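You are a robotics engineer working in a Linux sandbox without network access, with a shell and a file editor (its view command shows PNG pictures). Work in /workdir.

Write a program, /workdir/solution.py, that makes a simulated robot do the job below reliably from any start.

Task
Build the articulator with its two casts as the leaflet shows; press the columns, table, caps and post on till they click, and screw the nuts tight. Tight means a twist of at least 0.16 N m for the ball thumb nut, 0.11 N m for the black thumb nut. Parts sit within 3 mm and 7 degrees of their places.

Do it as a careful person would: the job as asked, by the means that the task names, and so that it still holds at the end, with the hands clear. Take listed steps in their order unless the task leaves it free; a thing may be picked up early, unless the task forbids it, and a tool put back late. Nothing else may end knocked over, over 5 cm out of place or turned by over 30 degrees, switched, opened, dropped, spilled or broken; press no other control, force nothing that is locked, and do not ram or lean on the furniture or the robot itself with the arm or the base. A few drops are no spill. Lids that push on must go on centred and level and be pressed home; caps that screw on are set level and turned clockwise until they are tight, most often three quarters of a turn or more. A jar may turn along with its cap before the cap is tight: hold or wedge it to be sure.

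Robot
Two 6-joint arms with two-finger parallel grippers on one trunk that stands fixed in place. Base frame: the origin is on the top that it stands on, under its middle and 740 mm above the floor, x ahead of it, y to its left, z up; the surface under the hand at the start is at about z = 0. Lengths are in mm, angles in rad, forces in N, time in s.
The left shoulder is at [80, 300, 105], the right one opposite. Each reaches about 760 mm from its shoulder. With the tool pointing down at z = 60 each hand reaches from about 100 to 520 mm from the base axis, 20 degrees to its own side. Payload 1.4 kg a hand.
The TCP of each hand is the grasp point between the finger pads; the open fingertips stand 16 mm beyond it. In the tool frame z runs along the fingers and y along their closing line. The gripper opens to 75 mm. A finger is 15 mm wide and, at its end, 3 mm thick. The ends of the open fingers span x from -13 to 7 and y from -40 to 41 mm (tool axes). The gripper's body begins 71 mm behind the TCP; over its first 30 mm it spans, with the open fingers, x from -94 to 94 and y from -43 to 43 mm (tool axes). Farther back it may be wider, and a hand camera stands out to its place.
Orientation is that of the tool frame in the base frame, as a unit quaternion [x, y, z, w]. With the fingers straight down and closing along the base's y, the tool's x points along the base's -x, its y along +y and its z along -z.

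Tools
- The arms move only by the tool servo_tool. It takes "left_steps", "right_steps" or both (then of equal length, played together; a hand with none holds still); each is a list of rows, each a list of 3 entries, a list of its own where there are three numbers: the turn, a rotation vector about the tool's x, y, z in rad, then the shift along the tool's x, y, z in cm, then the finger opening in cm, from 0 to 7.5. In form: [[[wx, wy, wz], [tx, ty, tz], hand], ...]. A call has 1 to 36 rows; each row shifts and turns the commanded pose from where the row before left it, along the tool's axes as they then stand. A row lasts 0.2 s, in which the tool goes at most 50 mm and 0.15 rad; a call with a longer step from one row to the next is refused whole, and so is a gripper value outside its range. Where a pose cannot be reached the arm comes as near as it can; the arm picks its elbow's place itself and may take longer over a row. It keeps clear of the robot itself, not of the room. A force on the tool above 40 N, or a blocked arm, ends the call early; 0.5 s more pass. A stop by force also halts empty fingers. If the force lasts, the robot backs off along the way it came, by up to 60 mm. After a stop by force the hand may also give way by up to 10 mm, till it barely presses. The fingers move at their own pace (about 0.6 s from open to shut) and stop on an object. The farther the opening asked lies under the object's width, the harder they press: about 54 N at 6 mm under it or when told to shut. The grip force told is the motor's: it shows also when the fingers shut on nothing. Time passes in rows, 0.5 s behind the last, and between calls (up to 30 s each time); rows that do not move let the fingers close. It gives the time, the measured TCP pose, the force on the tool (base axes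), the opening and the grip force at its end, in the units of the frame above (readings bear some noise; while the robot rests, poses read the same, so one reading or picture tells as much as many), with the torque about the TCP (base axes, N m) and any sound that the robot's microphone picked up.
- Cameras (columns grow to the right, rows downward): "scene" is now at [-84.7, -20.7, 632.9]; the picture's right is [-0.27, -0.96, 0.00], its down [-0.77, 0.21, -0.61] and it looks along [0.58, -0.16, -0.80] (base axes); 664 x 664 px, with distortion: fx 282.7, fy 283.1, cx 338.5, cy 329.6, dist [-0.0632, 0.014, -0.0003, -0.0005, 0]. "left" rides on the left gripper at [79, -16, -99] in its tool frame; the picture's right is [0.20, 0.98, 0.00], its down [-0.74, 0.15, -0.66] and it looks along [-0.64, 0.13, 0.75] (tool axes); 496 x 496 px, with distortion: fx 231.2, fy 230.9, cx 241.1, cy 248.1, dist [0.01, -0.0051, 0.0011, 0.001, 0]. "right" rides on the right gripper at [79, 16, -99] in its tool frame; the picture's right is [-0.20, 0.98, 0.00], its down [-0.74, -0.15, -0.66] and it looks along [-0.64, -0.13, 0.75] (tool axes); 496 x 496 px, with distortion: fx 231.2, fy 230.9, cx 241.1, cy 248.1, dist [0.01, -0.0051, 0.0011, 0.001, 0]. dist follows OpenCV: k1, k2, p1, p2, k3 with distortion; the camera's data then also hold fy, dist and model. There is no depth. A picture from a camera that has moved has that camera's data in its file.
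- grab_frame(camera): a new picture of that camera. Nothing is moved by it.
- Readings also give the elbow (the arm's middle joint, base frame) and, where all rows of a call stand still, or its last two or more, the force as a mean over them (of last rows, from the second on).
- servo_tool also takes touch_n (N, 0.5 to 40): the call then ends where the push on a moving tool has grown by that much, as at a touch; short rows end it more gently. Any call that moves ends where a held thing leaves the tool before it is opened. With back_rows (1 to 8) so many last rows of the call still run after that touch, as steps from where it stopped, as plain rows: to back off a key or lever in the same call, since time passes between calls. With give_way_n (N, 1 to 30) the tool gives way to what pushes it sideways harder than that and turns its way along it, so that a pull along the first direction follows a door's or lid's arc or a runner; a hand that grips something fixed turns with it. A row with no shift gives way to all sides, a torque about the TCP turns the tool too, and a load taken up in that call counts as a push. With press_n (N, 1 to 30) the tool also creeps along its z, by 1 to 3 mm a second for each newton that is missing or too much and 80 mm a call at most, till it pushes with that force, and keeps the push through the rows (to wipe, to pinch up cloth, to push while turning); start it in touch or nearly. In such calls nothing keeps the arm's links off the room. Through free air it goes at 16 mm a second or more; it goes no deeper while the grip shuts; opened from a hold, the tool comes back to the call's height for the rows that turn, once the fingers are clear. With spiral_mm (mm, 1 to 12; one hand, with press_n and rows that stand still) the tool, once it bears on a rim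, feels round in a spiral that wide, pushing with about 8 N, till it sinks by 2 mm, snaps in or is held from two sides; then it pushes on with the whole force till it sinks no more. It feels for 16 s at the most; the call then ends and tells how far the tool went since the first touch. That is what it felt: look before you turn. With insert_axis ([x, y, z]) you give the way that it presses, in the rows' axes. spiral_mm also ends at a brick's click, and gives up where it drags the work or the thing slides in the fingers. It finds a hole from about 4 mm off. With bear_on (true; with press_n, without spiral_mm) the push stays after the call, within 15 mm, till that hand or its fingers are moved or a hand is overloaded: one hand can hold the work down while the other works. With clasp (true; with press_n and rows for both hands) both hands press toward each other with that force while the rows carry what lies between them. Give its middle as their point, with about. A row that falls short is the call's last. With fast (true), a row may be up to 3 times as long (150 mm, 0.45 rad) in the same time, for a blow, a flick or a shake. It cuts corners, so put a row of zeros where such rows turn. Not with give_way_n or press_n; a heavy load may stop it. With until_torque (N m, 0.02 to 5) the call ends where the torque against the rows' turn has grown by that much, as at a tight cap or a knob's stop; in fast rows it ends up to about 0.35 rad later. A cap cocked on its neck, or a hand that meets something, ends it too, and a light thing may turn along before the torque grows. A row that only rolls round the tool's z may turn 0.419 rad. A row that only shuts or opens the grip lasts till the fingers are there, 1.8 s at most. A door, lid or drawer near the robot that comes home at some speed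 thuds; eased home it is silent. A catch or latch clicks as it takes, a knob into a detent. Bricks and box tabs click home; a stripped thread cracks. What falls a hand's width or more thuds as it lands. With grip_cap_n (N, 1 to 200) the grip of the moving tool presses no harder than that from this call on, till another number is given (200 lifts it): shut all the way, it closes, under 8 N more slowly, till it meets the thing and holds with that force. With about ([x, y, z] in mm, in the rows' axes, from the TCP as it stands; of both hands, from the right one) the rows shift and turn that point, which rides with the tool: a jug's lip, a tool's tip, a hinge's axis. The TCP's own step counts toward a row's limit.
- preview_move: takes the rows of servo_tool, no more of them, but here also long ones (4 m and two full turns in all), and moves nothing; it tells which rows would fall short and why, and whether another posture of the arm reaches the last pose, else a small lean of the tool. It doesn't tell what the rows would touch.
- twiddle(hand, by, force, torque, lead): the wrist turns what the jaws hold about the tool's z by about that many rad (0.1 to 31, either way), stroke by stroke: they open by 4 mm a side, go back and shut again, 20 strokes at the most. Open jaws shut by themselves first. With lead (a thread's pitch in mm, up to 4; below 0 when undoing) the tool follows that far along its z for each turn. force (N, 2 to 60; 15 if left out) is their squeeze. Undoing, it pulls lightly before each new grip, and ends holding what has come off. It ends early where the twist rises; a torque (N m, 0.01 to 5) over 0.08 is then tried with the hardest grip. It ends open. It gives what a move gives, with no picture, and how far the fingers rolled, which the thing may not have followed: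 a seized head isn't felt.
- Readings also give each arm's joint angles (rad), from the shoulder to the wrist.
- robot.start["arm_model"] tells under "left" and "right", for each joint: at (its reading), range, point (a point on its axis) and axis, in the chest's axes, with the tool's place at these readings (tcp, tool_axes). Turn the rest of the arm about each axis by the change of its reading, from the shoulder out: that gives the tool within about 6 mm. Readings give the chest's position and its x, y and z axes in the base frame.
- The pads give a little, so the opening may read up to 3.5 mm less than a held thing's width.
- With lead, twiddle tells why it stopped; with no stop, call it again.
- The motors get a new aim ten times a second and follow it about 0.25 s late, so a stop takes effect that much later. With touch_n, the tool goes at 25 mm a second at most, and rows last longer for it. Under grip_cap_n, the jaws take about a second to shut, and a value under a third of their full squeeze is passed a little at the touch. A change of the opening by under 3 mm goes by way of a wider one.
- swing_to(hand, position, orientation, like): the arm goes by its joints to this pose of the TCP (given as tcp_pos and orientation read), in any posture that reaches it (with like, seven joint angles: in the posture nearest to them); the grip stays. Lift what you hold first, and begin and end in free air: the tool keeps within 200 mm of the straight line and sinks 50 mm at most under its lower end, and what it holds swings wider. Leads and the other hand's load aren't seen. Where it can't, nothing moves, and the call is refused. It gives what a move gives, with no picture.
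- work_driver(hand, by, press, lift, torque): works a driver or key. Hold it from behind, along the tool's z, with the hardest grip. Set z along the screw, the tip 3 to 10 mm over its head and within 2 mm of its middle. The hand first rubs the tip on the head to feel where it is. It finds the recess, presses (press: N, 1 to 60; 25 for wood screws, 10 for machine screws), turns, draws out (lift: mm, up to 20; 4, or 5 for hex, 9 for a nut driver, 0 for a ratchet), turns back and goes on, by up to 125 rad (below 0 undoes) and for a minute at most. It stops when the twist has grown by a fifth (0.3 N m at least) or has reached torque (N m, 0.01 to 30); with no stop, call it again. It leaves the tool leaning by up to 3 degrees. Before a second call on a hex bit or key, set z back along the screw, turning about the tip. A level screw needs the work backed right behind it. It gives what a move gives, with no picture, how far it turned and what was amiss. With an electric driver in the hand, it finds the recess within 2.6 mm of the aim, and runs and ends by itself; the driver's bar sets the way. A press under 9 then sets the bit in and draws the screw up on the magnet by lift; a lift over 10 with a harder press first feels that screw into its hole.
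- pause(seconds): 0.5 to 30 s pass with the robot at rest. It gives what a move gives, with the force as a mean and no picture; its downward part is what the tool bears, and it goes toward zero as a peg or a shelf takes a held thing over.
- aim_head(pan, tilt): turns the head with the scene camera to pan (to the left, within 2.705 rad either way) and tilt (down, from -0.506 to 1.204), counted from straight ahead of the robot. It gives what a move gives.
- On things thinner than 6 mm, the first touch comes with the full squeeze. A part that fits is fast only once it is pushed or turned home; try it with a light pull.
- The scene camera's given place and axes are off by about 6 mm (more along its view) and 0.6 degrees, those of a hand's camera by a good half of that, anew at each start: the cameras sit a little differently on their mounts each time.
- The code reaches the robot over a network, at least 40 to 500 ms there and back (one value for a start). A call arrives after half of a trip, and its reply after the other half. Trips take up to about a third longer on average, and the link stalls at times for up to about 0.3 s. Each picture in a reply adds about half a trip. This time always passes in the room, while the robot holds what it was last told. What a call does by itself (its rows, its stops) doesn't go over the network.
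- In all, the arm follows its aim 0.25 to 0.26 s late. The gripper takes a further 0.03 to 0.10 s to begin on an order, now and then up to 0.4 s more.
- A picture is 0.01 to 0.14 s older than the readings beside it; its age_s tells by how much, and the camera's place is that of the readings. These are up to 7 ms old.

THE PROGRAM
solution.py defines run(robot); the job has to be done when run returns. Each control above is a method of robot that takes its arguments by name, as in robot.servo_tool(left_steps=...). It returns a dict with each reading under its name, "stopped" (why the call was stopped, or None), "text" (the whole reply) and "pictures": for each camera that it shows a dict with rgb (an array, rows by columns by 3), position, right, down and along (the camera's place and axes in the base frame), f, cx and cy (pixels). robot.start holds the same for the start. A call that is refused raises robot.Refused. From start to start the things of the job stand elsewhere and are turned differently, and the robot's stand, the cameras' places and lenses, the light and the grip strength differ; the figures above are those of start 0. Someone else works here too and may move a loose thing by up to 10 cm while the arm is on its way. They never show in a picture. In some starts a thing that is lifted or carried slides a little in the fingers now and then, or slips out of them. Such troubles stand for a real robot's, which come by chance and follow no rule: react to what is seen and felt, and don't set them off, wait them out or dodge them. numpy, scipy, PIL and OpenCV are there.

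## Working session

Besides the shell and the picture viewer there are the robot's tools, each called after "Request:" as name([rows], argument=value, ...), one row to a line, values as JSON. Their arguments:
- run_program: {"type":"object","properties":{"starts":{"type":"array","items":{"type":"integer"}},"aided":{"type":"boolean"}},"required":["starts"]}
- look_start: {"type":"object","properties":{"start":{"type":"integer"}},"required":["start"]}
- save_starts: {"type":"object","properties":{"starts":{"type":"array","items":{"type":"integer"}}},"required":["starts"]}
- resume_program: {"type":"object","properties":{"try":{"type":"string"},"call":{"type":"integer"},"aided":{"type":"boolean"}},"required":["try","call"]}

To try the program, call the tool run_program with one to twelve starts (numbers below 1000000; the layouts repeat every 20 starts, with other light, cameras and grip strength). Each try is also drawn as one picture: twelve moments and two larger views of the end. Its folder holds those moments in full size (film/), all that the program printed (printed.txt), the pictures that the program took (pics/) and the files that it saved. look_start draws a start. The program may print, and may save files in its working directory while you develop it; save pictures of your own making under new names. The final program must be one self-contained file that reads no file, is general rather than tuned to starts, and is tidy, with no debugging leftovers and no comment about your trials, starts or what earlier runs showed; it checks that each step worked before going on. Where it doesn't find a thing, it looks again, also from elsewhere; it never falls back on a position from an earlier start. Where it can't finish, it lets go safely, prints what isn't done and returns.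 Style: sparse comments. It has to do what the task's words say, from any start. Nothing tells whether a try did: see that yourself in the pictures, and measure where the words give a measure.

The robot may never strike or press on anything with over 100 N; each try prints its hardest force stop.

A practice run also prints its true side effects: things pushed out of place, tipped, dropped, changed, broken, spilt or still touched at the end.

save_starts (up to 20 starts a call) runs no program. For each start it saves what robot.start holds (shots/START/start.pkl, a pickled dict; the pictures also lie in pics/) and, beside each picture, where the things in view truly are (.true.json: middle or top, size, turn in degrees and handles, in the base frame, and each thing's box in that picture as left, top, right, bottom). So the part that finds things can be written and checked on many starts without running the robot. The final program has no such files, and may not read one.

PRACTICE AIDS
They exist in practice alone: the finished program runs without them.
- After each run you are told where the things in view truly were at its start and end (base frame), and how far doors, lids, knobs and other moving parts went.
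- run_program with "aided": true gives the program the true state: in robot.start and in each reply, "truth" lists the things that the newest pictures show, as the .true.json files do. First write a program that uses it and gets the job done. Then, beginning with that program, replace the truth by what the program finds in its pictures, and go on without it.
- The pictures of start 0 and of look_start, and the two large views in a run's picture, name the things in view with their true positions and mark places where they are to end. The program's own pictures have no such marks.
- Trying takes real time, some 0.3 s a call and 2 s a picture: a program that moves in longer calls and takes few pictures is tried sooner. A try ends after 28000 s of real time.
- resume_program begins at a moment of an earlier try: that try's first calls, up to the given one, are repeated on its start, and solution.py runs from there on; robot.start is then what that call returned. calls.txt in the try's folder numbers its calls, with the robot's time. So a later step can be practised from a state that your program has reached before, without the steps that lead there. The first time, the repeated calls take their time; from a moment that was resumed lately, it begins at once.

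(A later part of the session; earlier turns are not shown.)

```bash
cd /workdir && cat src/a_geom.py src/b_arm.py src/c_cam.py
```

```text
"""Builds the dental articulator of the leaflet.

Every part has a small solid model. The models' edges are fitted to the pictures in one Kalman
filter that also learns how far the arms and cameras lie from their readings.
Lengths are in mm. A part's frame has z up from its foot and x toward the articulator's hinge.
"""
import re
from collections import Counter, namedtuple
from functools import cached_property, lru_cache
from itertools import product

import cv2
import numpy as np
from scipy.spatial import ConvexHull
from scipy.spatial.transform import Rotation

HANDS = ('left', 'right')
UP = np.array([0., 0., 1.])


# ---------------------------------------------------------------- rigid motions

def rot(vector):
    return cv2.Rodrigues(np.asarray(vector, float))[0]


def rotvec(matrix):
    return cv2.Rodrigues(matrix[:3, :3])[0].ravel()


def cross(a, b):
    return a[..., [1, 2, 0]] * b[..., [2, 0, 1]] - a[..., [2, 0, 1]] * b[..., [1, 2, 0]]


def pose(position=(0, 0, 0), matrix=None):
    T = np.eye(4)
    T[:3, 3] = position
    if matrix is not None:
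        T[:3, :3] = matrix
    return T


def flat(x=0., y=0., z=0., yaw=0.):
    return pose((x, y, z), rot(UP * yaw))


def raised(T, height):
    return pose(T[:3, 3] + height * UP, T[:3, :3])


def inv(T):
    return pose(-T[:3, :3].T @ T[:3, 3], T[:3, :3].T)


def carry(T, points):
    return np.asarray(points, float) @ T[:3, :3].T + T[:3, 3]


def nudge(T, step):
    """T shifted by step[:3] and turned about its own origin by step[3:], both in outer axes."""
    return pose(T[:3, 3] + step[:3], rot(step[3:]) @ T[:3, :3])


def between(A, B):
    """The step that nudges A to B."""
    return np.concatenate([B[:3, 3] - A[:3, 3], rotvec(B[:3, :3] @ A[:3, :3].T)])


def skew(v):
    return np.array([[0, -v[2], v[1]], [v[2], 0, -v[0]], [-v[1], v[0], 0]])


def lever(offset):
    """Maps a step of a body about one point to the same step about a point at this offset."""
    A = np.eye(6)
    A[:3, 3:] = -skew(offset)
    return A


def turned(matrix):
    A = np.zeros((6, 6))
    A[:3, :3] = A[3:, 3:] = matrix[:3, :3]
    return A


def unit(v):
    return v / np.maximum(np.linalg.norm(v, axis=-1, keepdims=True), 1e-9)


def norm(v):
    return float(np.dot(v, v)) ** .5


def angle(a, b):
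    return np.arccos(np.clip(a @ b, -1, 1))


def toward(a, b, turn=None):
    """The rotation that takes the direction a to b, or only so far toward it."""
    return rot(unit(cross(a, b) + (0, 1e-7, 0)) * (angle(a, b) if turn is None else turn))


def yaw_of(T):
    return np.arctan2(T[1, 0], T[0, 0])


def tilt_of(T):
    return angle(T[:3, 2], UP)


def heading(vector):
    return np.arctan2(vector[1], vector[0])


def wrap(turn):
    return (turn + np.pi) % (2 * np.pi) - np.pi


# ---------------------------------------------------------------- solid models

def circle(radius, x=0., y=0., n=32):
    a = np.arange(n) * 2 * np.pi / n
    return np.c_[x + radius * np.cos(a), y + radius * np.sin(a)]


def rounded(x0, x1, y0, y1, radius):
    corners = ((x1, y1, -1, -1), (x0, y1, 1, -1), (x0, y0, 1, 1), (x1, y0, -1, 1))
    return np.array([(x + radius * (i + np.cos(a)), y + radius * (j + np.sin(a)))
                     for k, (x, y, i, j) in enumerate(corners)
                     for a in (k + np.linspace(0, 1, 5)) * np.pi / 2])


def mirrored(half):
    """A counter-clockwise outline from its left half, listed from the rear to the front."""
    return np.array(list(half) + [(x, -y) for x, y in half[::-1] if y], float)


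def box(x0, x1, y0, y1, z0, z1):
    return np.array(list(product((x0, x1), (y0, y1), (z0, z1))), float)


def thinned(points, cell):
    return np.unique(np.floor(points / cell), axis=0, return_index=True)[1]


Solid = namedtuple('Solid', 'planes middle radius colour hull pad')


class Shape:
    """Convex solids, and sample points on every edge that a picture could show."""

    def __init__(self, spacing=2.):
        self.spacing, self.solids, self.rows = spacing, [], [np.empty((0, 13))]

    def hull(self, points, colour='black', pad=0.):
        """A convex solid; pad is the room that it wants around it."""
        hull = ConvexHull(points)
        middle = (hull.min_bound + hull.max_bound) / 2
        self.solids.append(Solid(np.unique(np.round(hull.equations, 5), axis=0), middle,
                                 np.linalg.norm(hull.points - middle, axis=1).max(), colour, hull, pad))
        return self

    def edges(self, a, b, n1, n2, sharp):
        """Edges from a to b between faces n1 and n2; blunt ones show only on the outline."""
        a, b, n1, n2 = np.broadcast_arrays(*map(np.atleast_2d, (a, b, n1, n2)))
        length = np.linalg.norm(b - a, axis=1)
        count = np.ceil(length / self.spacing).astype(int)
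        i = np.repeat(np.arange(len(a)), count)
        share = (np.arange(len(i)) - (np.cumsum(count) - count)[i] + 0.5) / count[i]
        self.rows.append(np.c_[a[i] + (b - a)[i] * share[:, None], ((b - a) / count[:, None])[i],
                               n1[i], n2[i], np.broadcast_to(sharp, len(a))[i]])
        return self

    def loft(self, levels, colour, rims=None):
        """A solid through outlines [(z, polygon)]; rims lists the outlines that show as edges."""
        V = np.array([np.c_[p, np.full(len(p), z)] for z, p in levels])
        ahead = np.roll(V, -1, axis=1)
        faces = unit(cross(ahead[:-1] - V[:-1] + ahead[1:] - V[1:], V[1:] - V[:-1]))
        ends = np.broadcast_to(UP, (1,) + V.shape[1:])
        stack = np.concatenate([-ends, faces, ends])
        for k in range(len(V)):
            if rims is None or k in rims:
                self.edges(V[k], ahead[k], stack[k], stack[k + 1], True)
            elif 0 < k < len(V) - 1 or k == len(V) - 1:
                self.edges(V[k], ahead[k], stack[k], stack[k + 1], False)
        for k, side in enumerate(faces):
            self.edges(V[k], V[k + 1], np.roll(side, 1, axis=0), side, False)
        return self.hull(V.reshape(-1, 3), colour)

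    def prism(self, outline, z0, z1, colour, rims=None):
        return self.loft([(z0, outline), (z1, outline)], colour, rims)

    def lathe(self, profile, colour, x=0., y=0., rims=None):
        n = 32 if max(r for r, _ in profile) > 5 else 16
        return self.loft([(z, circle(r, x, y, n)) for r, z in profile], colour, rims)

    def rod(self, radius, z0, z1, colour, x=0., y=0., rims=None):
        return self.lathe([(radius, z0), (radius, z1)], colour, x, y, rims)

    def peg(self, radius, z0, z1, x=0., y=0., colour='steel', nose=3.):
        return self.lathe([(radius, z0), (radius, z1 - nose), (radius * .5, z1)], colour, x, y, rims=())

    def hole(self, radius, heights, x=0., y=0.):
        """Circles on upper faces, or at z = 0 on the underside."""
        for z in heights:
            rim = circle(radius, x, y, 16 if radius < 6 else 40)
            rim, normal = np.c_[rim, np.full(len(rim), z)], UP if z else -UP
            self.edges(rim, np.roll(rim, -1, axis=0), normal, normal, True)
        return self

    def done(self):
        rows = np.concatenate(self.rows)
        self.point, self.step, self.n1, self.n2 = (rows[:, i:i + 3] for i in (0, 3, 6, 9))
        self.sharp = rows[:, 12] > 0
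        self.corners = np.concatenate([s.hull.points for s in self.solids])
        self.low, self.high = self.corners.min(0), self.corners.max(0)
        self.middle, self.colours = (self.low + self.high) / 2, sorted({s.colour for s in self.solids})
        self.radius = np.linalg.norm(self.corners - self.middle, axis=1).max()
        self.reversal = pose(2 * max(self.solids, key=lambda s: s.hull.volume).middle[2] * UP, rot((np.pi, 0, 0)))
        return self

    @cached_property
    def skin(self):
        """Points all over the surface, their normals and their colours."""
        found, chance = [], np.random.default_rng(0)
        for k, solid in enumerate(self.solids):
            a, b, c = solid.hull.points[solid.hull.simplices].transpose(1, 0, 2)
            area = np.linalg.norm(cross(b - a, c - a), axis=1) / 2
            i = chance.choice(len(area), int(area.sum() / self.spacing ** 2) + 8, p=area / area.sum())
            u, v, w = chance.dirichlet(np.ones(3), len(i)).T[..., None]
            found.append(np.c_[u * a[i] + v * b[i] + w * c[i], solid.hull.equations[i, :3], np.full(len(i), k)])
        found = np.concatenate(found)
        for solid in self.solids:
            found = found[((found[:, :3] + .3 * found[:, 3:6]) @ solid.planes[:, :3].T + solid.planes[:, 3]).max(1) > 0]
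        found = found[thinned(found[:, :3], 2 * self.spacing)]
        return found[:, :3], found[:, 3:6], np.array([s.colour for s in self.solids])[found[:, 6].astype(int)]

    @cached_property
    def colour(self):
        """The colour that shows most from above."""
        colours, counts = np.unique(self.skin[2][self.skin[1][:, 2] > -.5], return_counts=True)
        return colours[counts.argmax()]

    @cached_property
    def outermost(self):
        return self.corners[ConvexHull(self.corners).vertices]

    @cached_property
    def cloud(self):
        points = np.r_[self.corners, self.point, self.skin[0]]
        return points[thinned(points, 2 * self.spacing)]

    @cached_property
    def centre(self):
        """The centre of mass."""
        corners = np.concatenate([np.insert(s.hull.points[s.hull.simplices], 0, s.hull.points.mean(0), axis=1) for s in self.solids])
        return np.average(corners.mean(1), axis=0, weights=abs(np.linalg.det(corners[:, 1:] - corners[:, :1])))

    @cached_property
    def footings(self):
        """The upward directions, in the shape's frame, in which it can rest on level ground."""
        planes = np.unique(np.round(ConvexHull(self.corners).equations, 4), axis=0)
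        height = -planes[:, :3] @ self.centre - planes[:, 3]
        feet = self.centre + height[:, None] * planes[:, :3]
        return -unit(planes[((feet @ planes[:, :3].T + planes[:, 3]).max(1) < .02) & (height < 40), :3])

    def settle(self, up):
        """The footing to which the shape tips when it is let go with this direction upward."""
        arms = self.corners - self.centre
        for _ in range(60):
            foot = arms[(arms @ up).argmin()]
            up = unit(up + .04 * unit(foot - (foot @ up) * up))
        return self.footings[(self.footings @ up).argmax()]

    def lying(self, matrix):
        """The pose with these axes in which the shape touches z = 0 with its middle over the origin."""
        return pose(-(matrix @ self.middle) * (1, 1, 0) - (self.corners @ matrix[2]).min() * UP, matrix)

    def showing(self, eye):
        """Indices of the samples that lie on an edge as seen from eye."""
        view = unit(eye - self.point)
        a, b = (self.n1 * view).sum(1), (self.n2 * view).sum(1)
        return np.flatnonzero((a * b < 0) | (self.sharp & (a > .1) & (b > .1)))

    def hides(self, eye, points, margin=-0.25):
        return self.sight(eye, points, margin) < 1

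    def sight(self, eye, points, margin):
        """Which share of the way from eye to each point is free of the shape."""
        free, ray = np.ones(len(points)), points - eye
        way = unit(ray)

        def near(index, middle, radius):
            along = way[index] @ (middle - eye)
            return index[(middle - eye) @ (middle - eye) - along ** 2 < (radius + max(margin, 0)) ** 2]

        close = near(np.arange(len(points)), self.middle, self.radius)
        for planes, middle, radius, *_ in self.solids if len(close) else ():
            i = near(close, middle, radius)
            if len(i):
                rate = ray[i] @ planes[:, :3].T
                t = (margin - planes[:, :3] @ eye - planes[:, 3]) / np.where(abs(rate) < 1e-9, 1e-9, rate)
                enter = np.where(rate < -1e-9, t, 0).max(1)
                free[i] = np.where((enter > 0) & (enter < np.minimum(np.where(rate >= -1e-9, t, 1).min(1), free[i])), enter, free[i])
        return free

    def distance(self, points, reach=25.):
        """A lower bound of the points' least distance from the padded shape."""
        least = reach
        points = points[((points > self.low - reach - 10) & (points < self.high + reach + 10)).all(1)]
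        for solid in self.solids if len(points) else ():
            near = points[((points - solid.middle) ** 2).sum(1) < (solid.radius + solid.pad + max(least, 0)) ** 2]
            if len(near):
                least = min(least, (near @ solid.planes[:, :3].T + solid.planes[:, 3]).max(1).min() - solid.pad)
        return least

# ---------------------------------------------------------------- arm kinematics

class Chain:
    """The six turning joints of one arm."""
    JOINTS = [0, 1, 3, 4, 5, 6]
    MASSES = np.array([1.4, 1., .8, .8]) * (np.arange(6)[:, None] <= (1, 2, 3, 5))

    def __init__(self, model, chest):
        self.at, self.range, self.point, axis = (np.array(model[k], float)[self.JOINTS]
                                                 for k in ('at', 'range', 'point', 'axis'))
        self.axis, self.point = unit(axis), self.point + chest
        # The fifth joint's motor stands out along its axis.
        self.point[4] += 25 * self.axis[4] * np.sign(self.axis[4] @ (self.point[4] - self.point[5]))
        u, _, v = np.linalg.svd(np.array(model['tool_axes'], float).T)
        self.tool = pose(np.array(model['tcp']) + chest, u @ v)
        self.twist = np.zeros((6, 4, 4))
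        self.twist[:, :3, :3], self.twist[:, :3, 3] = [skew(a) for a in self.axis], cross(self.point, self.axis)

    def forward(self, q):
        """The tool's pose, its Jacobian, and a point on each joint's axis."""
        turn = (q - self.at)[:, None, None]
        links = np.eye(4) + np.sin(turn) * self.twist + (1 - np.cos(turn)) * (self.twist @ self.twist)
        for i in range(1, 6):
            links[i] = links[i - 1] @ links[i]
        axes = (links[:, :3, :3] @ self.axis[:, :, None])[..., 0]
        points = (links[:, :3, :3] @ self.point[:, :, None])[..., 0] + links[:, :3, 3]
        T = links[5] @ self.tool
        return T, np.concatenate([cross(axes, T[:3, 3] - points).T, axes.T]), points

    def solve(self, T, q=None):
        """Joint angles for the pose, or None where the arm is too short."""
        if q is None:
            q = np.array([0, .3, 1.6, 1., np.pi / 2, 0])
            out = carry(T, (-43, 0, -167)) - self.point[0]
            q[0] = np.arctan2(out[1], out[0]) * self.axis[0, 2]
            now, J, _ = self.forward(q)
            x = T[:3, 0] - J[3:, 5] * (J[3:, 5] @ T[:3, 0])
            q[5] = np.arctan2(cross(now[:3, 0], x) @ J[3:, 5], now[:3, 0] @ x)
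        for _ in range(16):
            now, J, _ = self.forward(q)
            error = between(now, T)
            if norm(error[:3]) < .02 and norm(error[3:]) < 1e-4:
                return q if q[2] > .3 else None
            step = np.linalg.solve(J + 1e-6 * np.eye(6), error)
            if q[2] < .1:
                break
            q = q + step * min(1, .5 / abs(step).max())
        return None

    def room(self, q):
        return min((q - self.range[:, 0]).min(), (self.range[:, 1] - q).min())

    def weight(self, q):
        """Roughly the torque of gravity on each joint, in N m."""
        T, J, points = self.forward(q)
        centres = np.array([points[1:3].mean(0), points[2:4].mean(0), (.62, .38) @ points[4:], carry(T, (-43, 0, -90))])
        return (cross(self.MASSES @ centres - self.MASSES.sum(1)[:, None] * points, UP) * J[3:].T).sum(1) * -.0098

# ---------------------------------------------------------------- pictures

# Redness and yellowness with their spreads, and the range of brightness, in the light that makes the board BOARD_COLOUR.
TINTS = {'black': (1, -1.5, 2.2, 3, 0, 62), 'blue': (-10, -40, 5, 11, 10, 110), 'board': (-3, -9, 2.2, 3, 35, 110),
         'brass': (6, 17, 4, 8, 18, 170), 'green': (-24, 8, 7, 4.5, 20, 170), 'orange': (20, 25, 6, 7, 35, 180),
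         'pink': (27, 7, 7, 4.5, 25, 160), 'red': (37, 18, 11, 6.5, 10, 140), 'sand': (4, 12, 2.5, 4, 55, 200),
         'sky': (-3, -6, 3, 5, 30, 180), 'steel': (0, -2.5, 3, 3.5, 45, 300), 'teal': (-25, -15, 8, 4.5, 25, 180),
         'white': (0, -1, 2.5, 3.5, 62, 300), 'wood': (7.5, 11, 2.2, 3.5, 40, 150), 'yellow': (6, 31, 4, 8, 50, 190)}
BOARD_COLOUR = np.array([62., 70., 88.])


class Picture:
    """One camera frame with its lens, and the edge measures that the fitting needs."""
    BINS = 8

    def __init__(self, data):
        self.rgb = np.asarray(data['rgb'])
        self.size = self.rgb.shape[0]
        self.focal = np.array([data['f'], data.get('fy', data['f'])], np.float32)
        self.centre = np.array([data['cx'], data['cy']], np.float32)
        self.dist = np.array(data.get('dist', np.zeros(5)), np.float32)
        u, _, v = np.linalg.svd(np.array([data['right'], data['down'], data['along']], float).T)
        self.told = pose(data['position'], u @ v)
        self.image = cv2.GaussianBlur(self.rgb.astype(np.float32), (0, 0), 0.6)
        self.balance(np.array([128, 130, 134]) / np.median(self.image[::4, ::4].reshape(-1, 3), axis=0))

    def project(self, local):
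        x, y = np.moveaxis(local[..., :2] / np.maximum(local[..., 2:], 1.), -1, 0)
        k1, k2, p1, p2, _ = self.dist
        r2 = np.minimum(x * x + y * y, 4.)
        gain = 1 + r2 * (k1 + k2 * r2)
        return np.stack([x * gain + 2 * p1 * x * y + p2 * (r2 + 2 * x * x),
                         y * gain + p1 * (r2 + 2 * y * y) + 2 * p2 * x * y], -1) * self.focal + self.centre

    def inside(self, pixels, border=5):
        return ((pixels > border) & (pixels < self.size - 1 - border)).all(-1)

    def sample(self, pixels, how=cv2.INTER_LINEAR):
        grid = np.asarray(pixels, np.float32)
        grid = grid.reshape(len(grid), -1, 2)
        out = [cv2.remap(self.image, g, None, how, borderMode=cv2.BORDER_REPLICATE)
               for g in np.array_split(grid, len(grid) // 30000 + 1)]
        return np.concatenate(out).reshape(np.shape(pixels)[:-1] + (3,))

    def cells(self, pixels):
        u, v = np.moveaxis(np.clip(pixels + .5, 0, self.size - 1).astype(np.int32), -1, 0)
        return v * self.size + u

    def balance(self, gain):
        r, g, b = (self.image * gain.astype(np.float32)).reshape(-1, 3).T
        total = r + g + b
        self.hues, self.maps = (100 * (r - g) / (total + 30), 50 * (r + g - 2 * b) / (total + 30), total / 3), {}

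    def tint(self, colour):
        """How well every pixel fits a colour (0 to 1)."""
        if colour not in self.maps:
            (a, b, light), (a0, b0, da, db, dark, bright) = self.hues, TINTS[colour]
            off = ((a - a0) / da) ** 2 + ((b - b0) / db) ** 2 + (np.maximum(np.maximum(dark - light, light - bright), 0) / 8) ** 2
            self.maps[colour] = 1 / (1 + (off / 3) ** 2)
        return self.maps[colour]

    def tint_score(self, pixels, colours):
        cells = self.cells(pixels)
        return sum(self.tint(c)[cells[..., colours == c]].sum(-1) for c in set(colours)) / max(len(colours), 1)

    def edge_score(self, pixels, normals, weights, blur):
        bins = np.rint(np.arctan2(normals[..., 1], normals[..., 0]) / np.pi * self.BINS).astype(np.int32) % self.BINS
        return (self.edge_map(blur).ravel()[bins * self.size ** 2 + self.cells(pixels)] * weights).mean(-1)

    def edge_map(self, blur):
        """For each edge direction, how much every pixel looks like such an edge (0 to 1)."""
        if blur not in self.maps:
            gx, gy = (cv2.Sobel(self.image, cv2.CV_32F, *d, scale=1 / 8) for d in ((1, 0), (0, 1)))
            xx, xy, yy = (gx * gx).sum(2), (gx * gy).sum(2), (gy * gy).sum(2)
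            size = np.sqrt(xx + yy)
            around = cv2.dilate(size, np.ones((3, 3)))
            strength = size / (around + 4) * (size / (around + 1e-3)) ** 2
            way = np.arctan2(2 * xy, xx - yy)
            layers = [strength * np.maximum(np.cos(way - k * 2 * np.pi / self.BINS), 0) ** 2
                      for k in range(self.BINS)]
            grow = np.ones((2 * int(blur // 2) + 1,) * 2)
            self.maps[blur] = np.array([cv2.GaussianBlur(cv2.dilate(m.astype(np.float32), grow), (0, 0), .7 * blur)
                                        for m in layers])
        return self.maps[blur]

    def find_edges(self, pixels, normals, reach):
        """Offset along each normal to the likeliest edge, its strength and its step in brightness."""
        offsets = np.arange(-reach - 1, reach + 1.01, 0.5)
        along = normals[:, ::-1] * (1, -1)
        line = pixels[:, None] + offsets[None, :, None] * normals[:, None]
        profile = sum(self.sample(line + s * along[:, None], cv2.INTER_CUBIC) for s in (-.7, .7)) / 2
        slope = profile[:, 2:] - profile[:, :-2]
        size = np.linalg.norm(slope, axis=2)
        mid, before, after = size[:, 1:-1], size[:, :-2], size[:, 2:]
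        offsets = offsets[2:-2]
        peak = np.where((mid >= before) & (mid > after), mid, 0)
        k = (np.sqrt(peak) * np.exp(-.5 * (offsets / (.6 * reach)) ** 2)).argmax(1)
        i = np.arange(len(k))
        bend = np.minimum(before[i, k] + after[i, k] - 2 * mid[i, k], -1e-6)
        offset = offsets[k] + np.clip(.25 * (before[i, k] - after[i, k]) / bend, -.25, .25)
        near, far = profile[i, np.maximum(k - 1, 0)], profile[i, np.minimum(k + 5, profile.shape[1] - 1)]
        contrast = (far - near).sum(1) / ((far + near).sum(1) + 1)
        return offset, peak[i, k], contrast
```

```bash
cd /workdir && cat src/d_parts.py src/e_world.py
```

```text
# ---------------------------------------------------------------- the kit and the hands

PLATE = mirrored([(27.4, 22), (17.95, 31.9), (-7.95, 27.9), (-23.35, 14.95), (-27.35, 0)])
ARCH = mirrored([(21.8, 24.5), (-7.5, 13.7), (-12, 10.4), (-14.8, 6.2), (-16, 2)])
SIDES = (1, -1)


def ridge(shape, half_width, z0, z1, colour, rims):
    """Adds a band that follows the dental arch."""
    way = unit(np.diff(ARCH, axis=0))
    normal = np.c_[way[:, 1], -way[:, 0]]
    mitre = (normal[1:] + normal[:-1]) / (1 + (normal[1:] * normal[:-1]).sum(1))[:, None]
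    out = np.r_[normal[:1], mitre, normal[-1:]] * half_width
    line = {(side, z): np.c_[ARCH + side * out, np.full(len(ARCH), z)] for side in SIDES for z in (z0, z1)}
    for i in range(len(way)):
        shape.hull(np.concatenate([points[i:i + 2] for points in line.values()]), colour)
    for (side, z), points in line.items() if rims else ():
        shape.edges(points[:-1], points[1:], side * np.c_[normal, np.zeros(len(way))], UP * np.sign(z - (z0 + z1) / 2), True)
    return shape


def base_shape():
    shape = Shape().prism(rounded(-21.3, 21.3, -74.8, 74.8, 8.6), 0, 17.4, 'white')
    shape.prism(mirrored([(-21.3, 45.7), (-79.7, 35.9), (-135.1, 20)]), 0, 17.4, 'white')
    for side, colour in zip(SIDES, ('red', 'blue')):
        shape.rod(14.5, 17, 17.5, colour, 0, 55 * side, rims=()).hole(14.5, [17.5], 0, 55 * side)
        shape.peg(4, 17.4, 31, 0, 55 * side)
    return shape.peg(3.6, 17.4, 25, -42).peg(2.6, 17.4, 25, -76).peg(3, 17.4, 26, -118)


def column_shape(colour):
    return Shape().rod(9.35, 0, 66.7, colour).peg(3, 66.7, 86)


def bar_shape():
    shape = Shape().prism(rounded(-10.9, 10.9, -67.9, 67.9, 6), 0, 10, 'steel')
    for y in (-55, -28, 28, 55):
        shape.hole(3.6, [10], 0, y)
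    return shape


def ball_nut_shape():
    ball = [(5 * np.cos(a), 27.5 + 5 * np.sin(a)) for a in np.linspace(-1, 1.45, 9)]
    shape = Shape().rod(11.65, 0, 12.7, 'brass').lathe([(5.4, 12.7), (2.9, 16)], 'steel', rims=(0,))
    return shape.rod(2.8, 16, 23.3, 'steel', rims=()).lathe(ball, 'steel', rims=())


def green_shape():
    shape = Shape().prism(PLATE, 0, 8.7, 'green').hole(4.2, [0, 8.7], 18).hole(3.2, [0, 8.7], -16)
    return shape.peg(3.1, 8.7, 15.8, 8, 16, 'green').peg(3.1, 8.7, 15.8, 8, -16, 'green')


def lower_shape():
    shape = Shape().prism(PLATE, 0, 14.4, 'white').prism(PLATE, 14.4, 27.2, 'sand', rims=(1,))
    return ridge(shape.hole(3.5, [0], 8, 16).hole(3.5, [0], 8, -16), 4.5, 27.2, 40, 'sand', False)


def upper_shape():
    shape = Shape().prism(PLATE, 12.7, 25.1, 'sky').prism(PLATE, 25.1, 39.6, 'white', rims=(1,))
    shape.peg(3.1, 39.6, 47, 8, 16, 'white').peg(3.1, 39.6, 47, 8, -16, 'white')
    return ridge(shape, 4.5, 0, 12.7, 'sky', False)


def orange_shape():
    shape = Shape().prism(PLATE, 0, 8.7, 'orange').hole(3.5, [0, 8.7], 8, 16).hole(3.5, [0, 8.7], 8, -16)
    return shape.peg(3, 8.7, 16.7, 19).peg(2.5, 8.7, 27, -5.6, nose=1)


def frame_shape():
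    shape = Shape().prism(mirrored([(13, 67.9), (-13, 67.9)]), 0, 10, 'steel')
    shape.prism(mirrored([(-13, 22), (-129.9, 11.9)]), 0, 10, 'steel')
    shape.rows = [rows[(abs(rows[:, 0] + 13) > .01) | (abs(rows[:, 1]) > 21.99)] for rows in shape.rows]
    for side in SIDES:
        shape.prism(rounded(-12.5, 12.5, 55 * side - 12.5, 55 * side + 12.5, 1.5), 10, 16.5, 'black')
        shape.peg(3, 16.5, 24.5, 0, 55 * side).hole(3.1, [0, 10], 0, 28 * side)
    return shape.peg(3, 10, 18).hole(4, [0, 10], -41).hole(4, [0, 10], -66).hole(4.6, [0, 10], -118)


def pin_shape(tip, shaft, length, head, colour):
    profile = [(6.15, length), (6.85, length + .7), (6.85, length + head - .7), (6.15, length + head)]
    return Shape().lathe(profile, colour, rims=(3,)).lathe([(tip[0], 0), (shaft, tip[1]), (shaft, length)], 'steel', rims=())


def knob_shape(radius, height, colour, chamfer=.05):
    return Shape().lathe([(radius, 0), (radius, height - chamfer), (radius - chamfer, height)], colour, rims=(0, 2)).hole(3.3, [0])


# A grip is its middle (x, y), the heights that the pads may cover, the closing direction (None: any) and the width.
Grip = namedtuple('Grip', 'x y low high way width')
# A part sits at seat on another, meets it depth mm earlier, and looks the same in so many turns (0: round).
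Part = namedtuple('Part', 'shape on seat depth joint turns grips')


def round_part(shape, on, seat, depth, joint, low, high, width):
    return Part(shape.done(), on, seat, depth, joint, 0, [Grip(0, 0, low, high, None, width)])


def plate_part(shape, on, seat, depth, low, high):
    return Part(shape.done(), on, seat, depth, 'rest', 1, [
        Grip(2, 3.7, low, high, .84, 61.2), Grip(2, -3.7, low, high, -.84, 61.2),
        Grip(0, 0, low, high, 0, 55), Grip(16.5, 0, low, high, np.pi / 2, 63.8)])


PARTS = {
    'red column': round_part(column_shape('red'), 'base', (0, 55, 18.3), 13, 'click', 40, 66, 18.8),
    'blue column': round_part(column_shape('blue'), 'base', (0, -55, 18.3), 13, 'click', 40, 66, 18.8),
    'cross bar': Part(bar_shape().done(), 'base', (0, 0, 85.8), 18.3, 'rest', 2, [Grip(0, 0, 1.8, 10, 0, 22)]),
    'left ball nut': round_part(ball_nut_shape(), 'red column', (0, 0, 77.7), 8.3, 'screw', 4, 12.5, 23.3),
    'right ball nut': round_part(ball_nut_shape(), 'blue column', (0, 0, 77.7), 8.3, 'screw', 4, 12.5, 23.3),
    'green plate': plate_part(green_shape(), 'base', (-60, 0, 18), 7.5, 1.8, 8.7),
    'incisal table': round_part(knob_shape(15.9, 11.8, 'black', 1), 'base', (-118, 0, 18), 8.5, 'click', 3.5, 11, 32),
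    'lower cast': plate_part(lower_shape(), 'green plate', (0, 0, 8.8), 7.2, 17, 27),
    'wax bite': Part(ridge(Shape(), 7.85, 0, 11, 'pink', True).done(), 'lower cast', (-1.5, 0, 36), 4, 'rest', 1,
                     [Grip(8, 19.4 * side, 2, 11, 1.924 * side, 15.8) for side in SIDES]),
    'upper cast': plate_part(upper_shape(), 'lower cast', (0, 0, 43), 4, 22, 39),
    'orange plate': plate_part(orange_shape(), 'upper cast', (0, 0, 39.7), 7.4, 1.8, 8.7),
    'upper frame': Part(frame_shape().done(), 'base', (0, 0, 118), 18, 'rest', 1, [Grip(-36, 0, 2, 10, np.pi / 2, 41)]),
    'black nut': round_part(knob_shape(14.6, 13.7, 'black', .75), 'orange plate', (-5.8, 0, 18.7), 8.3, 'screw', 4, 13, 29.3),
    'post': round_part(knob_shape(7.47, 32.9, 'white'), 'upper frame', (0, 0, 10), 8, 'click', 14, 32, 15),
    'left teal cap': round_part(knob_shape(11.05, 11.9, 'teal', .65), 'upper frame', (0, 55, 16.5), 8, 'click', 3.5, 11, 22.3),
    'right teal cap': round_part(knob_shape(11.05, 11.9, 'teal', .65), 'upper frame', (0, -55, 16.5), 8, 'click', 3.5, 11, 22.3),
    'incisal pin': round_part(pin_shape((1.5, 6), 3.8, 104, 18, 'steel').peg(2.9, 122, 130), 'upper frame', (-118, 0, -88.4), 98.4, 'pin', 105, 122, 13.8),
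    'left lock pin': round_part(pin_shape((1.2, 3), 2.4, 41, 16, 'yellow'), 'upper frame', (0, 28, -31), 41, 'pin', 44, 57, 13.8),
    'right lock pin': round_part(pin_shape((1.2, 3), 2.4, 41, 16, 'yellow'), 'upper frame', (0, -28, -31), 41, 'pin', 44, 57, 13.8),
    'red cap': round_part(knob_shape(8.87, 11.9, 'red'), 'incisal pin', (0, 0, 122), 8, 'click', 3.5, 11, 17.8),
}
BOARD = Shape(5).prism(rounded(-149.6, 149.6, -349.6, 349.6, 12), -8, 0, 'board').done()
SHAPES = {'board': BOARD, 'base': base_shape().done(), 'rack': Shape().prism(rounded(-12, 12, -55, 55, 3.3), 0, 34, 'wood').done(),
          **{name: part.shape for name, part in PARTS.items()}}
TURNS = {'board': 2, 'base': 1, 'rack': 2, **{name: part.turns for name, part in PARTS.items()}}
PINS = [name for name, part in PARTS.items() if part.joint == 'pin']
PLAIN = ['incisal table', 'black nut', 'post', 'left teal cap', 'right teal cap', 'red cap']
RACK_HOLES = (-40, 0, 40)
THREAD = 6.6
TIGHT = {'left ball nut': .16, 'right ball nut': .16, 'black nut': .11}
COVERS = {'left ball nut': 'cross bar', 'lower cast': 'green plate', 'wax bite': 'lower cast', 'upper cast': 'wax bite',
          'orange plate': 'upper cast', 'upper frame': 'orange plate', 'black nut': 'upper frame', 'red cap': 'incisal pin'}


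@lru_cache(None)
def rests(name):
    """The poses in which a thing can lie on level ground, upright first."""
    ups, found = SHAPES[name].footings, [] if name in PINS else [UP]
    if TURNS[name] == 0:
        ups = np.c_[np.hypot(ups[:, 0], ups[:, 1]), 0 * ups[:, 0], ups[:, 2]]
    for up in ups[np.argsort(-ups[:, 2])]:
        if all(up @ other < .99 for other in found) and (up[2] > -.9 or name != 'cross bar'):
            found.append(up)
    return [SHAPES[name].lying(toward(up, UP)) for up in found]


FINGER = ((16.3, -4.7, 2.6), (2.9, -17, 4.9), (-11.6, -27, 7.4), (-28, -39, 14.3), (-43, -60, 20.6), (-60, -66, 27))


@lru_cache(None)
def hand_shape(hand, gap):
    """The gripper with its camera in the tool frame; the edges are the fingers' outlines."""
    shape, eye = Shape(), np.array([79., -16. if hand == 'left' else 16., -99.])
    for side in SIDES:
        slices = [box(back, 6.2, side * gap / 2, side * (gap / 2 + thick), z, z) for z, back, thick in FINGER]
        for near, far, pad in zip(slices, slices[1:], (0, 1.5, 2.5, 2.5, 4)):
            shape.hull(np.r_[near, far], pad=pad)
        outline = np.array([(-26, 0, -10.1), (-17, 0, 2.9), (-4.7, 0, 16.3), (5, 0, 16.3), (6, 2.6, 16.3),
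                            (6.35, 7.4, -11.65), (6.2, 23.3, -49.4)]) * (1, side, 1) + (0, side * gap / 2, 0)
        i = np.array([0, 1, 3, 4, 5])
        shape.edges(outline[i], outline[i + 1], unit(eye), unit(eye), True)
    shape.hull(box(-88, 7, -gap / 2 - 26, gap / 2 + 26, -72, -59), pad=4).hull(box(-94, 8, -43, 43, -101, -59), pad=4)
    shape.hull(box(-80, -6, -37, 37, -215, -101), pad=8)
    shape.hull(np.r_[box(-17, 17, -18, 18, -22, 14) + eye, box(-6, -6, -12, 12, -150, -110)], pad=8)
    return shape.done()


# ---------------------------------------------------------------- the filter

def spread(shift, lift, tip, twist):
    """Standard deviations of a pose step: sideways, up, tipping and about the upright."""
    return np.array([shift, shift, lift, tip, tip, twist], float)


class Node:
    """A pose in the frame of a parent, with six error states from index on."""

    def __init__(self, name, index, shape=None):
        self.name, self.shape, self.states = name, shape, slice(index, index + 6)
        self.parent, self.local, self.known = None, np.eye(4), False


class World:
    """Where the things, hands and cameras truly are, with one covariance over all of it."""
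    PLAY = np.array([.002, .002, .0025, .003, .003, .003])

    def __init__(self, start, shapes):
        names = list(shapes) + ['scene'] + [hand + end for hand in HANDS for end in (' camera', ' foot')]
        self.nodes = {name: Node(name, 6 * i, shapes.get(name)) for i, name in enumerate(names)}
        self.errors = {hand: slice(6 * len(names) + 18 * i, 6 * len(names) + 18 * i + 18) for i, hand in enumerate(HANDS)}
        self.size = 6 * len(names) + 36
        self.cover = np.zeros((self.size, self.size))
        self.chains = {hand: Chain(start['arm_model'][hand], np.array(start['chest position'])) for hand in HANDS}
        self.joint_errors = {hand: np.zeros((3, 6)) for hand in HANDS}
        self.q, self.read, self.gap, self.mounts, self.located = {}, {}, {}, {}, {}
        self.tried = {hand: [] for hand in HANDS}
        self.sense(start)
        for hand in HANDS:
            self.joint_errors[hand][1, 3] = .005
            self.loosen(hand + ' foot', (8, 4, 3, .008, .014, 0), self.chains[hand].point[1])
            sigma = np.r_[.012, .018, .02, .038, .03, .04, 0, .0007, .0015, .006, .005, 0, self.PLAY]
            self.cover[self.errors[hand], self.errors[hand]] = np.diag(sigma ** 2)
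            self.mounts[hand] = inv(self.read[hand]) @ Picture(start['pictures'][hand]).told
            self.put(hand + ' camera', hand, self.mounts[hand], (3.2, 2.2, 3.4, .005, .005, .005))

    def sense(self, reply):
        for hand in HANDS:
            self.q.setdefault(hand, np.array(reply[hand + '_joint angles'])[Chain.JOINTS])
            T = pose(reply[hand + '_tcp_pos'], Rotation.from_quat(reply[hand + '_orientation']).as_matrix())
            self.follow(hand, T, np.array(reply[hand + '_joint angles'])[Chain.JOINTS])
            self.gap[hand] = reply[hand + '_finger_gap']

    def follow(self, hand, T, q):
        """Takes in a read pose. What the joints err beyond offset and sag fades as they travel."""
        exact = self.chains[hand].solve(T, q)
        q = exact if exact is not None and abs(exact - q).max() < .1 else q
        travel = abs(q - self.q[hand])
        keep = np.exp(-travel / .4 - travel.max() / .6 - .05 * (travel.max() > .002))
        play = np.arange(self.errors[hand].stop - 6, self.errors[hand].stop)
        self.joint_errors[hand] = self.joint_errors[hand] * [np.ones(6), np.ones(6), keep]
        self.cover[play] *= keep[:, None]
        self.cover[:, play] *= keep
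        self.cover[play, play] += self.PLAY ** 2 * (1 - keep ** 2)
        self.read[hand], self.q[hand], self.located = T, q, {}

    def joints(self, hand, T, near=None):
        """The joint readings at which the hand truly has the pose T; None out of reach."""
        q = self.chains[hand].solve(inv(self.nodes[hand + ' foot'].local) @ T, near)
        return None if q is None else q - self.slack(hand, q - self.joint_errors[hand][0])

    def room(self, hand, q):
        """How far the joints are from their ends, both as read and in truth."""
        return -1. if q is None else self.chains[hand].room(np.array([q, q + self.joint_errors[hand][0]]))

    def tool(self, hand, q):
        """The true pose of the hand at the joint readings q, and its joints' places."""
        foot = self.nodes[hand + ' foot'].local
        T, _, joints = self.chains[hand].forward(q + self.slack(hand, q))
        return foot @ T, carry(foot, joints)

    def slack(self, hand, q):
        """How far the joints truly stand from the readings q."""
        offset, sag, play = self.joint_errors[hand]
        return offset + sag * self.chains[hand].weight(q) + play * np.exp(-abs(q - self.q[hand]).max() / .4)

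    def at(self, name):
        return self.locate(name)[0]

    def locate(self, name):
        """The pose in the base frame and its Jacobian over the states."""
        if name not in self.located:
            self.located[name] = self.work_out(name)
        return self.located[name]

    def work_out(self, name):
        J = np.zeros((6, self.size))
        if name is None:
            return np.eye(4), J
        if name in HANDS:
            q, chain = self.q[name], self.chains[name]
            T, Jq, _ = chain.forward(q + self.slack(name, q))
            foot, J = self.locate(name + ' foot')
            J = lever(foot[:3, :3] @ T[:3, 3]) @ J
            J[:, self.errors[name]] = turned(foot) @ np.c_[Jq, Jq * chain.weight(q), Jq]
            return foot @ T, J
        node = self.nodes[name]
        parent, J = self.locate(node.parent)
        T = parent @ node.local
        J = lever(T[:3, 3] - parent[:3, 3]) @ J
        J[:, node.states] = turned(parent)
        return T, J

    def relative(self, name, parent):
        (T, J), (P, Jp) = self.locate(name), self.locate(parent)
        return inv(P) @ T, turned(P).T @ (J - lever(T[:3, 3] - P[:3, 3]) @ Jp)

    def doubt(self, name, parent):
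        J = self.relative(name, parent)[1]
        return np.sqrt(np.maximum(((J @ self.cover) * J).sum(1), 0))

    def put(self, name, parent, local, sigma):
        node = self.nodes[name]
        node.parent, node.local, node.known, self.located = parent, local, True, {}
        self.cover[node.states] = self.cover[:, node.states] = 0
        self.loosen(name, sigma)

    def forget(self, name):
        """Marks a thing as missing; it keeps its last place as a hint."""
        self.attach(name, 'board')
        self.nodes[name].known = False

    def sink(self, name, depth):
        self.nodes[name].local, self.located = raised(self.nodes[name].local, -depth), {}

    def flip(self, name):
        node = self.nodes[name]
        A = lever(node.local[:3, :3] @ node.shape.reversal[:3, 3])
        node.local, self.located = node.local @ node.shape.reversal, {}
        self.cover[node.states] = A @ self.cover[node.states]
        self.cover[:, node.states] = self.cover[:, node.states] @ A.T

    def swap(self, one, other):
        a, b, order = self.nodes[one], self.nodes[other], np.arange(self.size)
        (a.parent, a.local, a.known), (b.parent, b.local, b.known) = (b.parent, b.local, b.known), (a.parent, a.local, a.known)
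        order[np.r_[a.states, b.states]] = np.r_[b.states, a.states]
        self.cover, self.located = self.cover[np.ix_(order, order)], {}

    def loosen(self, name, sigma, about=(0, 0, 0), axes=np.eye(3)):
        node = self.nodes[name]
        A = lever(-node.local[:3, :3] @ np.asarray(about, float)) @ turned(axes)
        self.cover[node.states, node.states] += A @ np.diag(np.square(sigma)) @ A.T

    def loosen_alone(self, name, sigma):
        """Loosens a thing without what lies on it."""
        children = [n for n, node in self.nodes.items() if node.parent == name]
        for child in children:
            self.attach(child, None)
        self.loosen(name, sigma)
        for child in children:
            self.attach(child, name)

    def attach(self, name, parent):
        node = self.nodes[name]
        node.local, J = self.relative(name, parent)
        node.parent, self.located = parent, {}
        self.cover[node.states] = J @ self.cover
        self.cover[:, node.states] = self.cover @ J.T

    def expect(self, name, parent, local, sigma, about=(0, 0, 0)):
        """Takes in that name lies about there in the parent's frame."""
        now, J = self.relative(name, parent)
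        A = lever(now[:3, :3] @ about)
        J = A @ J
        gain = self.cover @ J.T @ np.linalg.inv(J @ self.cover @ J.T + np.diag(np.square(sigma)))
        self.apply(gain @ A @ between(now, local))
        self.cover = self.cover - gain @ J @ self.cover

    def apply(self, step):
        self.located = {}
        for node in self.nodes.values():
            node.local = nudge(node.local, step[node.states])
        for hand in HANDS:
            self.joint_errors[hand] = self.joint_errors[hand] + step[self.errors[hand]].reshape(3, 6)

    def save(self):
        return [(n.parent, n.local, n.known) for n in self.nodes.values()], dict(self.joint_errors), self.cover.copy()

    def restore(self, saved):
        for node, state in zip(self.nodes.values(), saved[0]):
            node.parent, node.local, node.known = state
        self.joint_errors, self.cover, self.located = dict(saved[1]), saved[2].copy(), {}

    def things(self):
        return [name for name, node in self.nodes.items() if node.shape and self.known(name)]

    def known(self, name):
        return name not in self.nodes or (self.nodes[name].known and self.known(self.nodes[name].parent))

    def root(self, name):
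        """The loose thing that name is a part of, or lies on."""
        parent = self.nodes[name].parent if name in self.nodes else None
        return self.root(parent) if parent in SHAPES and parent != 'board' else name

    def family(self, name):
        return [name] + [kin for n, node in self.nodes.items() if node.parent == name and node.known and node.shape for kin in self.family(n)]

    def shape(self, name):
        return hand_shape(name, round(self.gap[name])) if name in HANDS else self.nodes[name].shape

    def rods(self, hand, q=None):
        """The arm's links, each as two ends and a radius."""
        p = self.tool(hand, self.q[hand] if q is None else q)[1]
        return [(p[0] - 60 * UP, p[1], 50), (p[1], p[2], 45), (p[2], p[3], 45), (p[3], p[4], 42), (p[3], p[5], 42)]

    def limbs(self, hand):
        shape, ball = Shape(8), unit(np.r_[box(-1, 1, -1, 1, -1, 1), np.eye(3), -np.eye(3)])
        for a, b, radius in self.rods(hand):
            shape.hull(np.r_[a + (radius + 12) * ball, b + (radius + 12) * ball])
        return shape.done()
```

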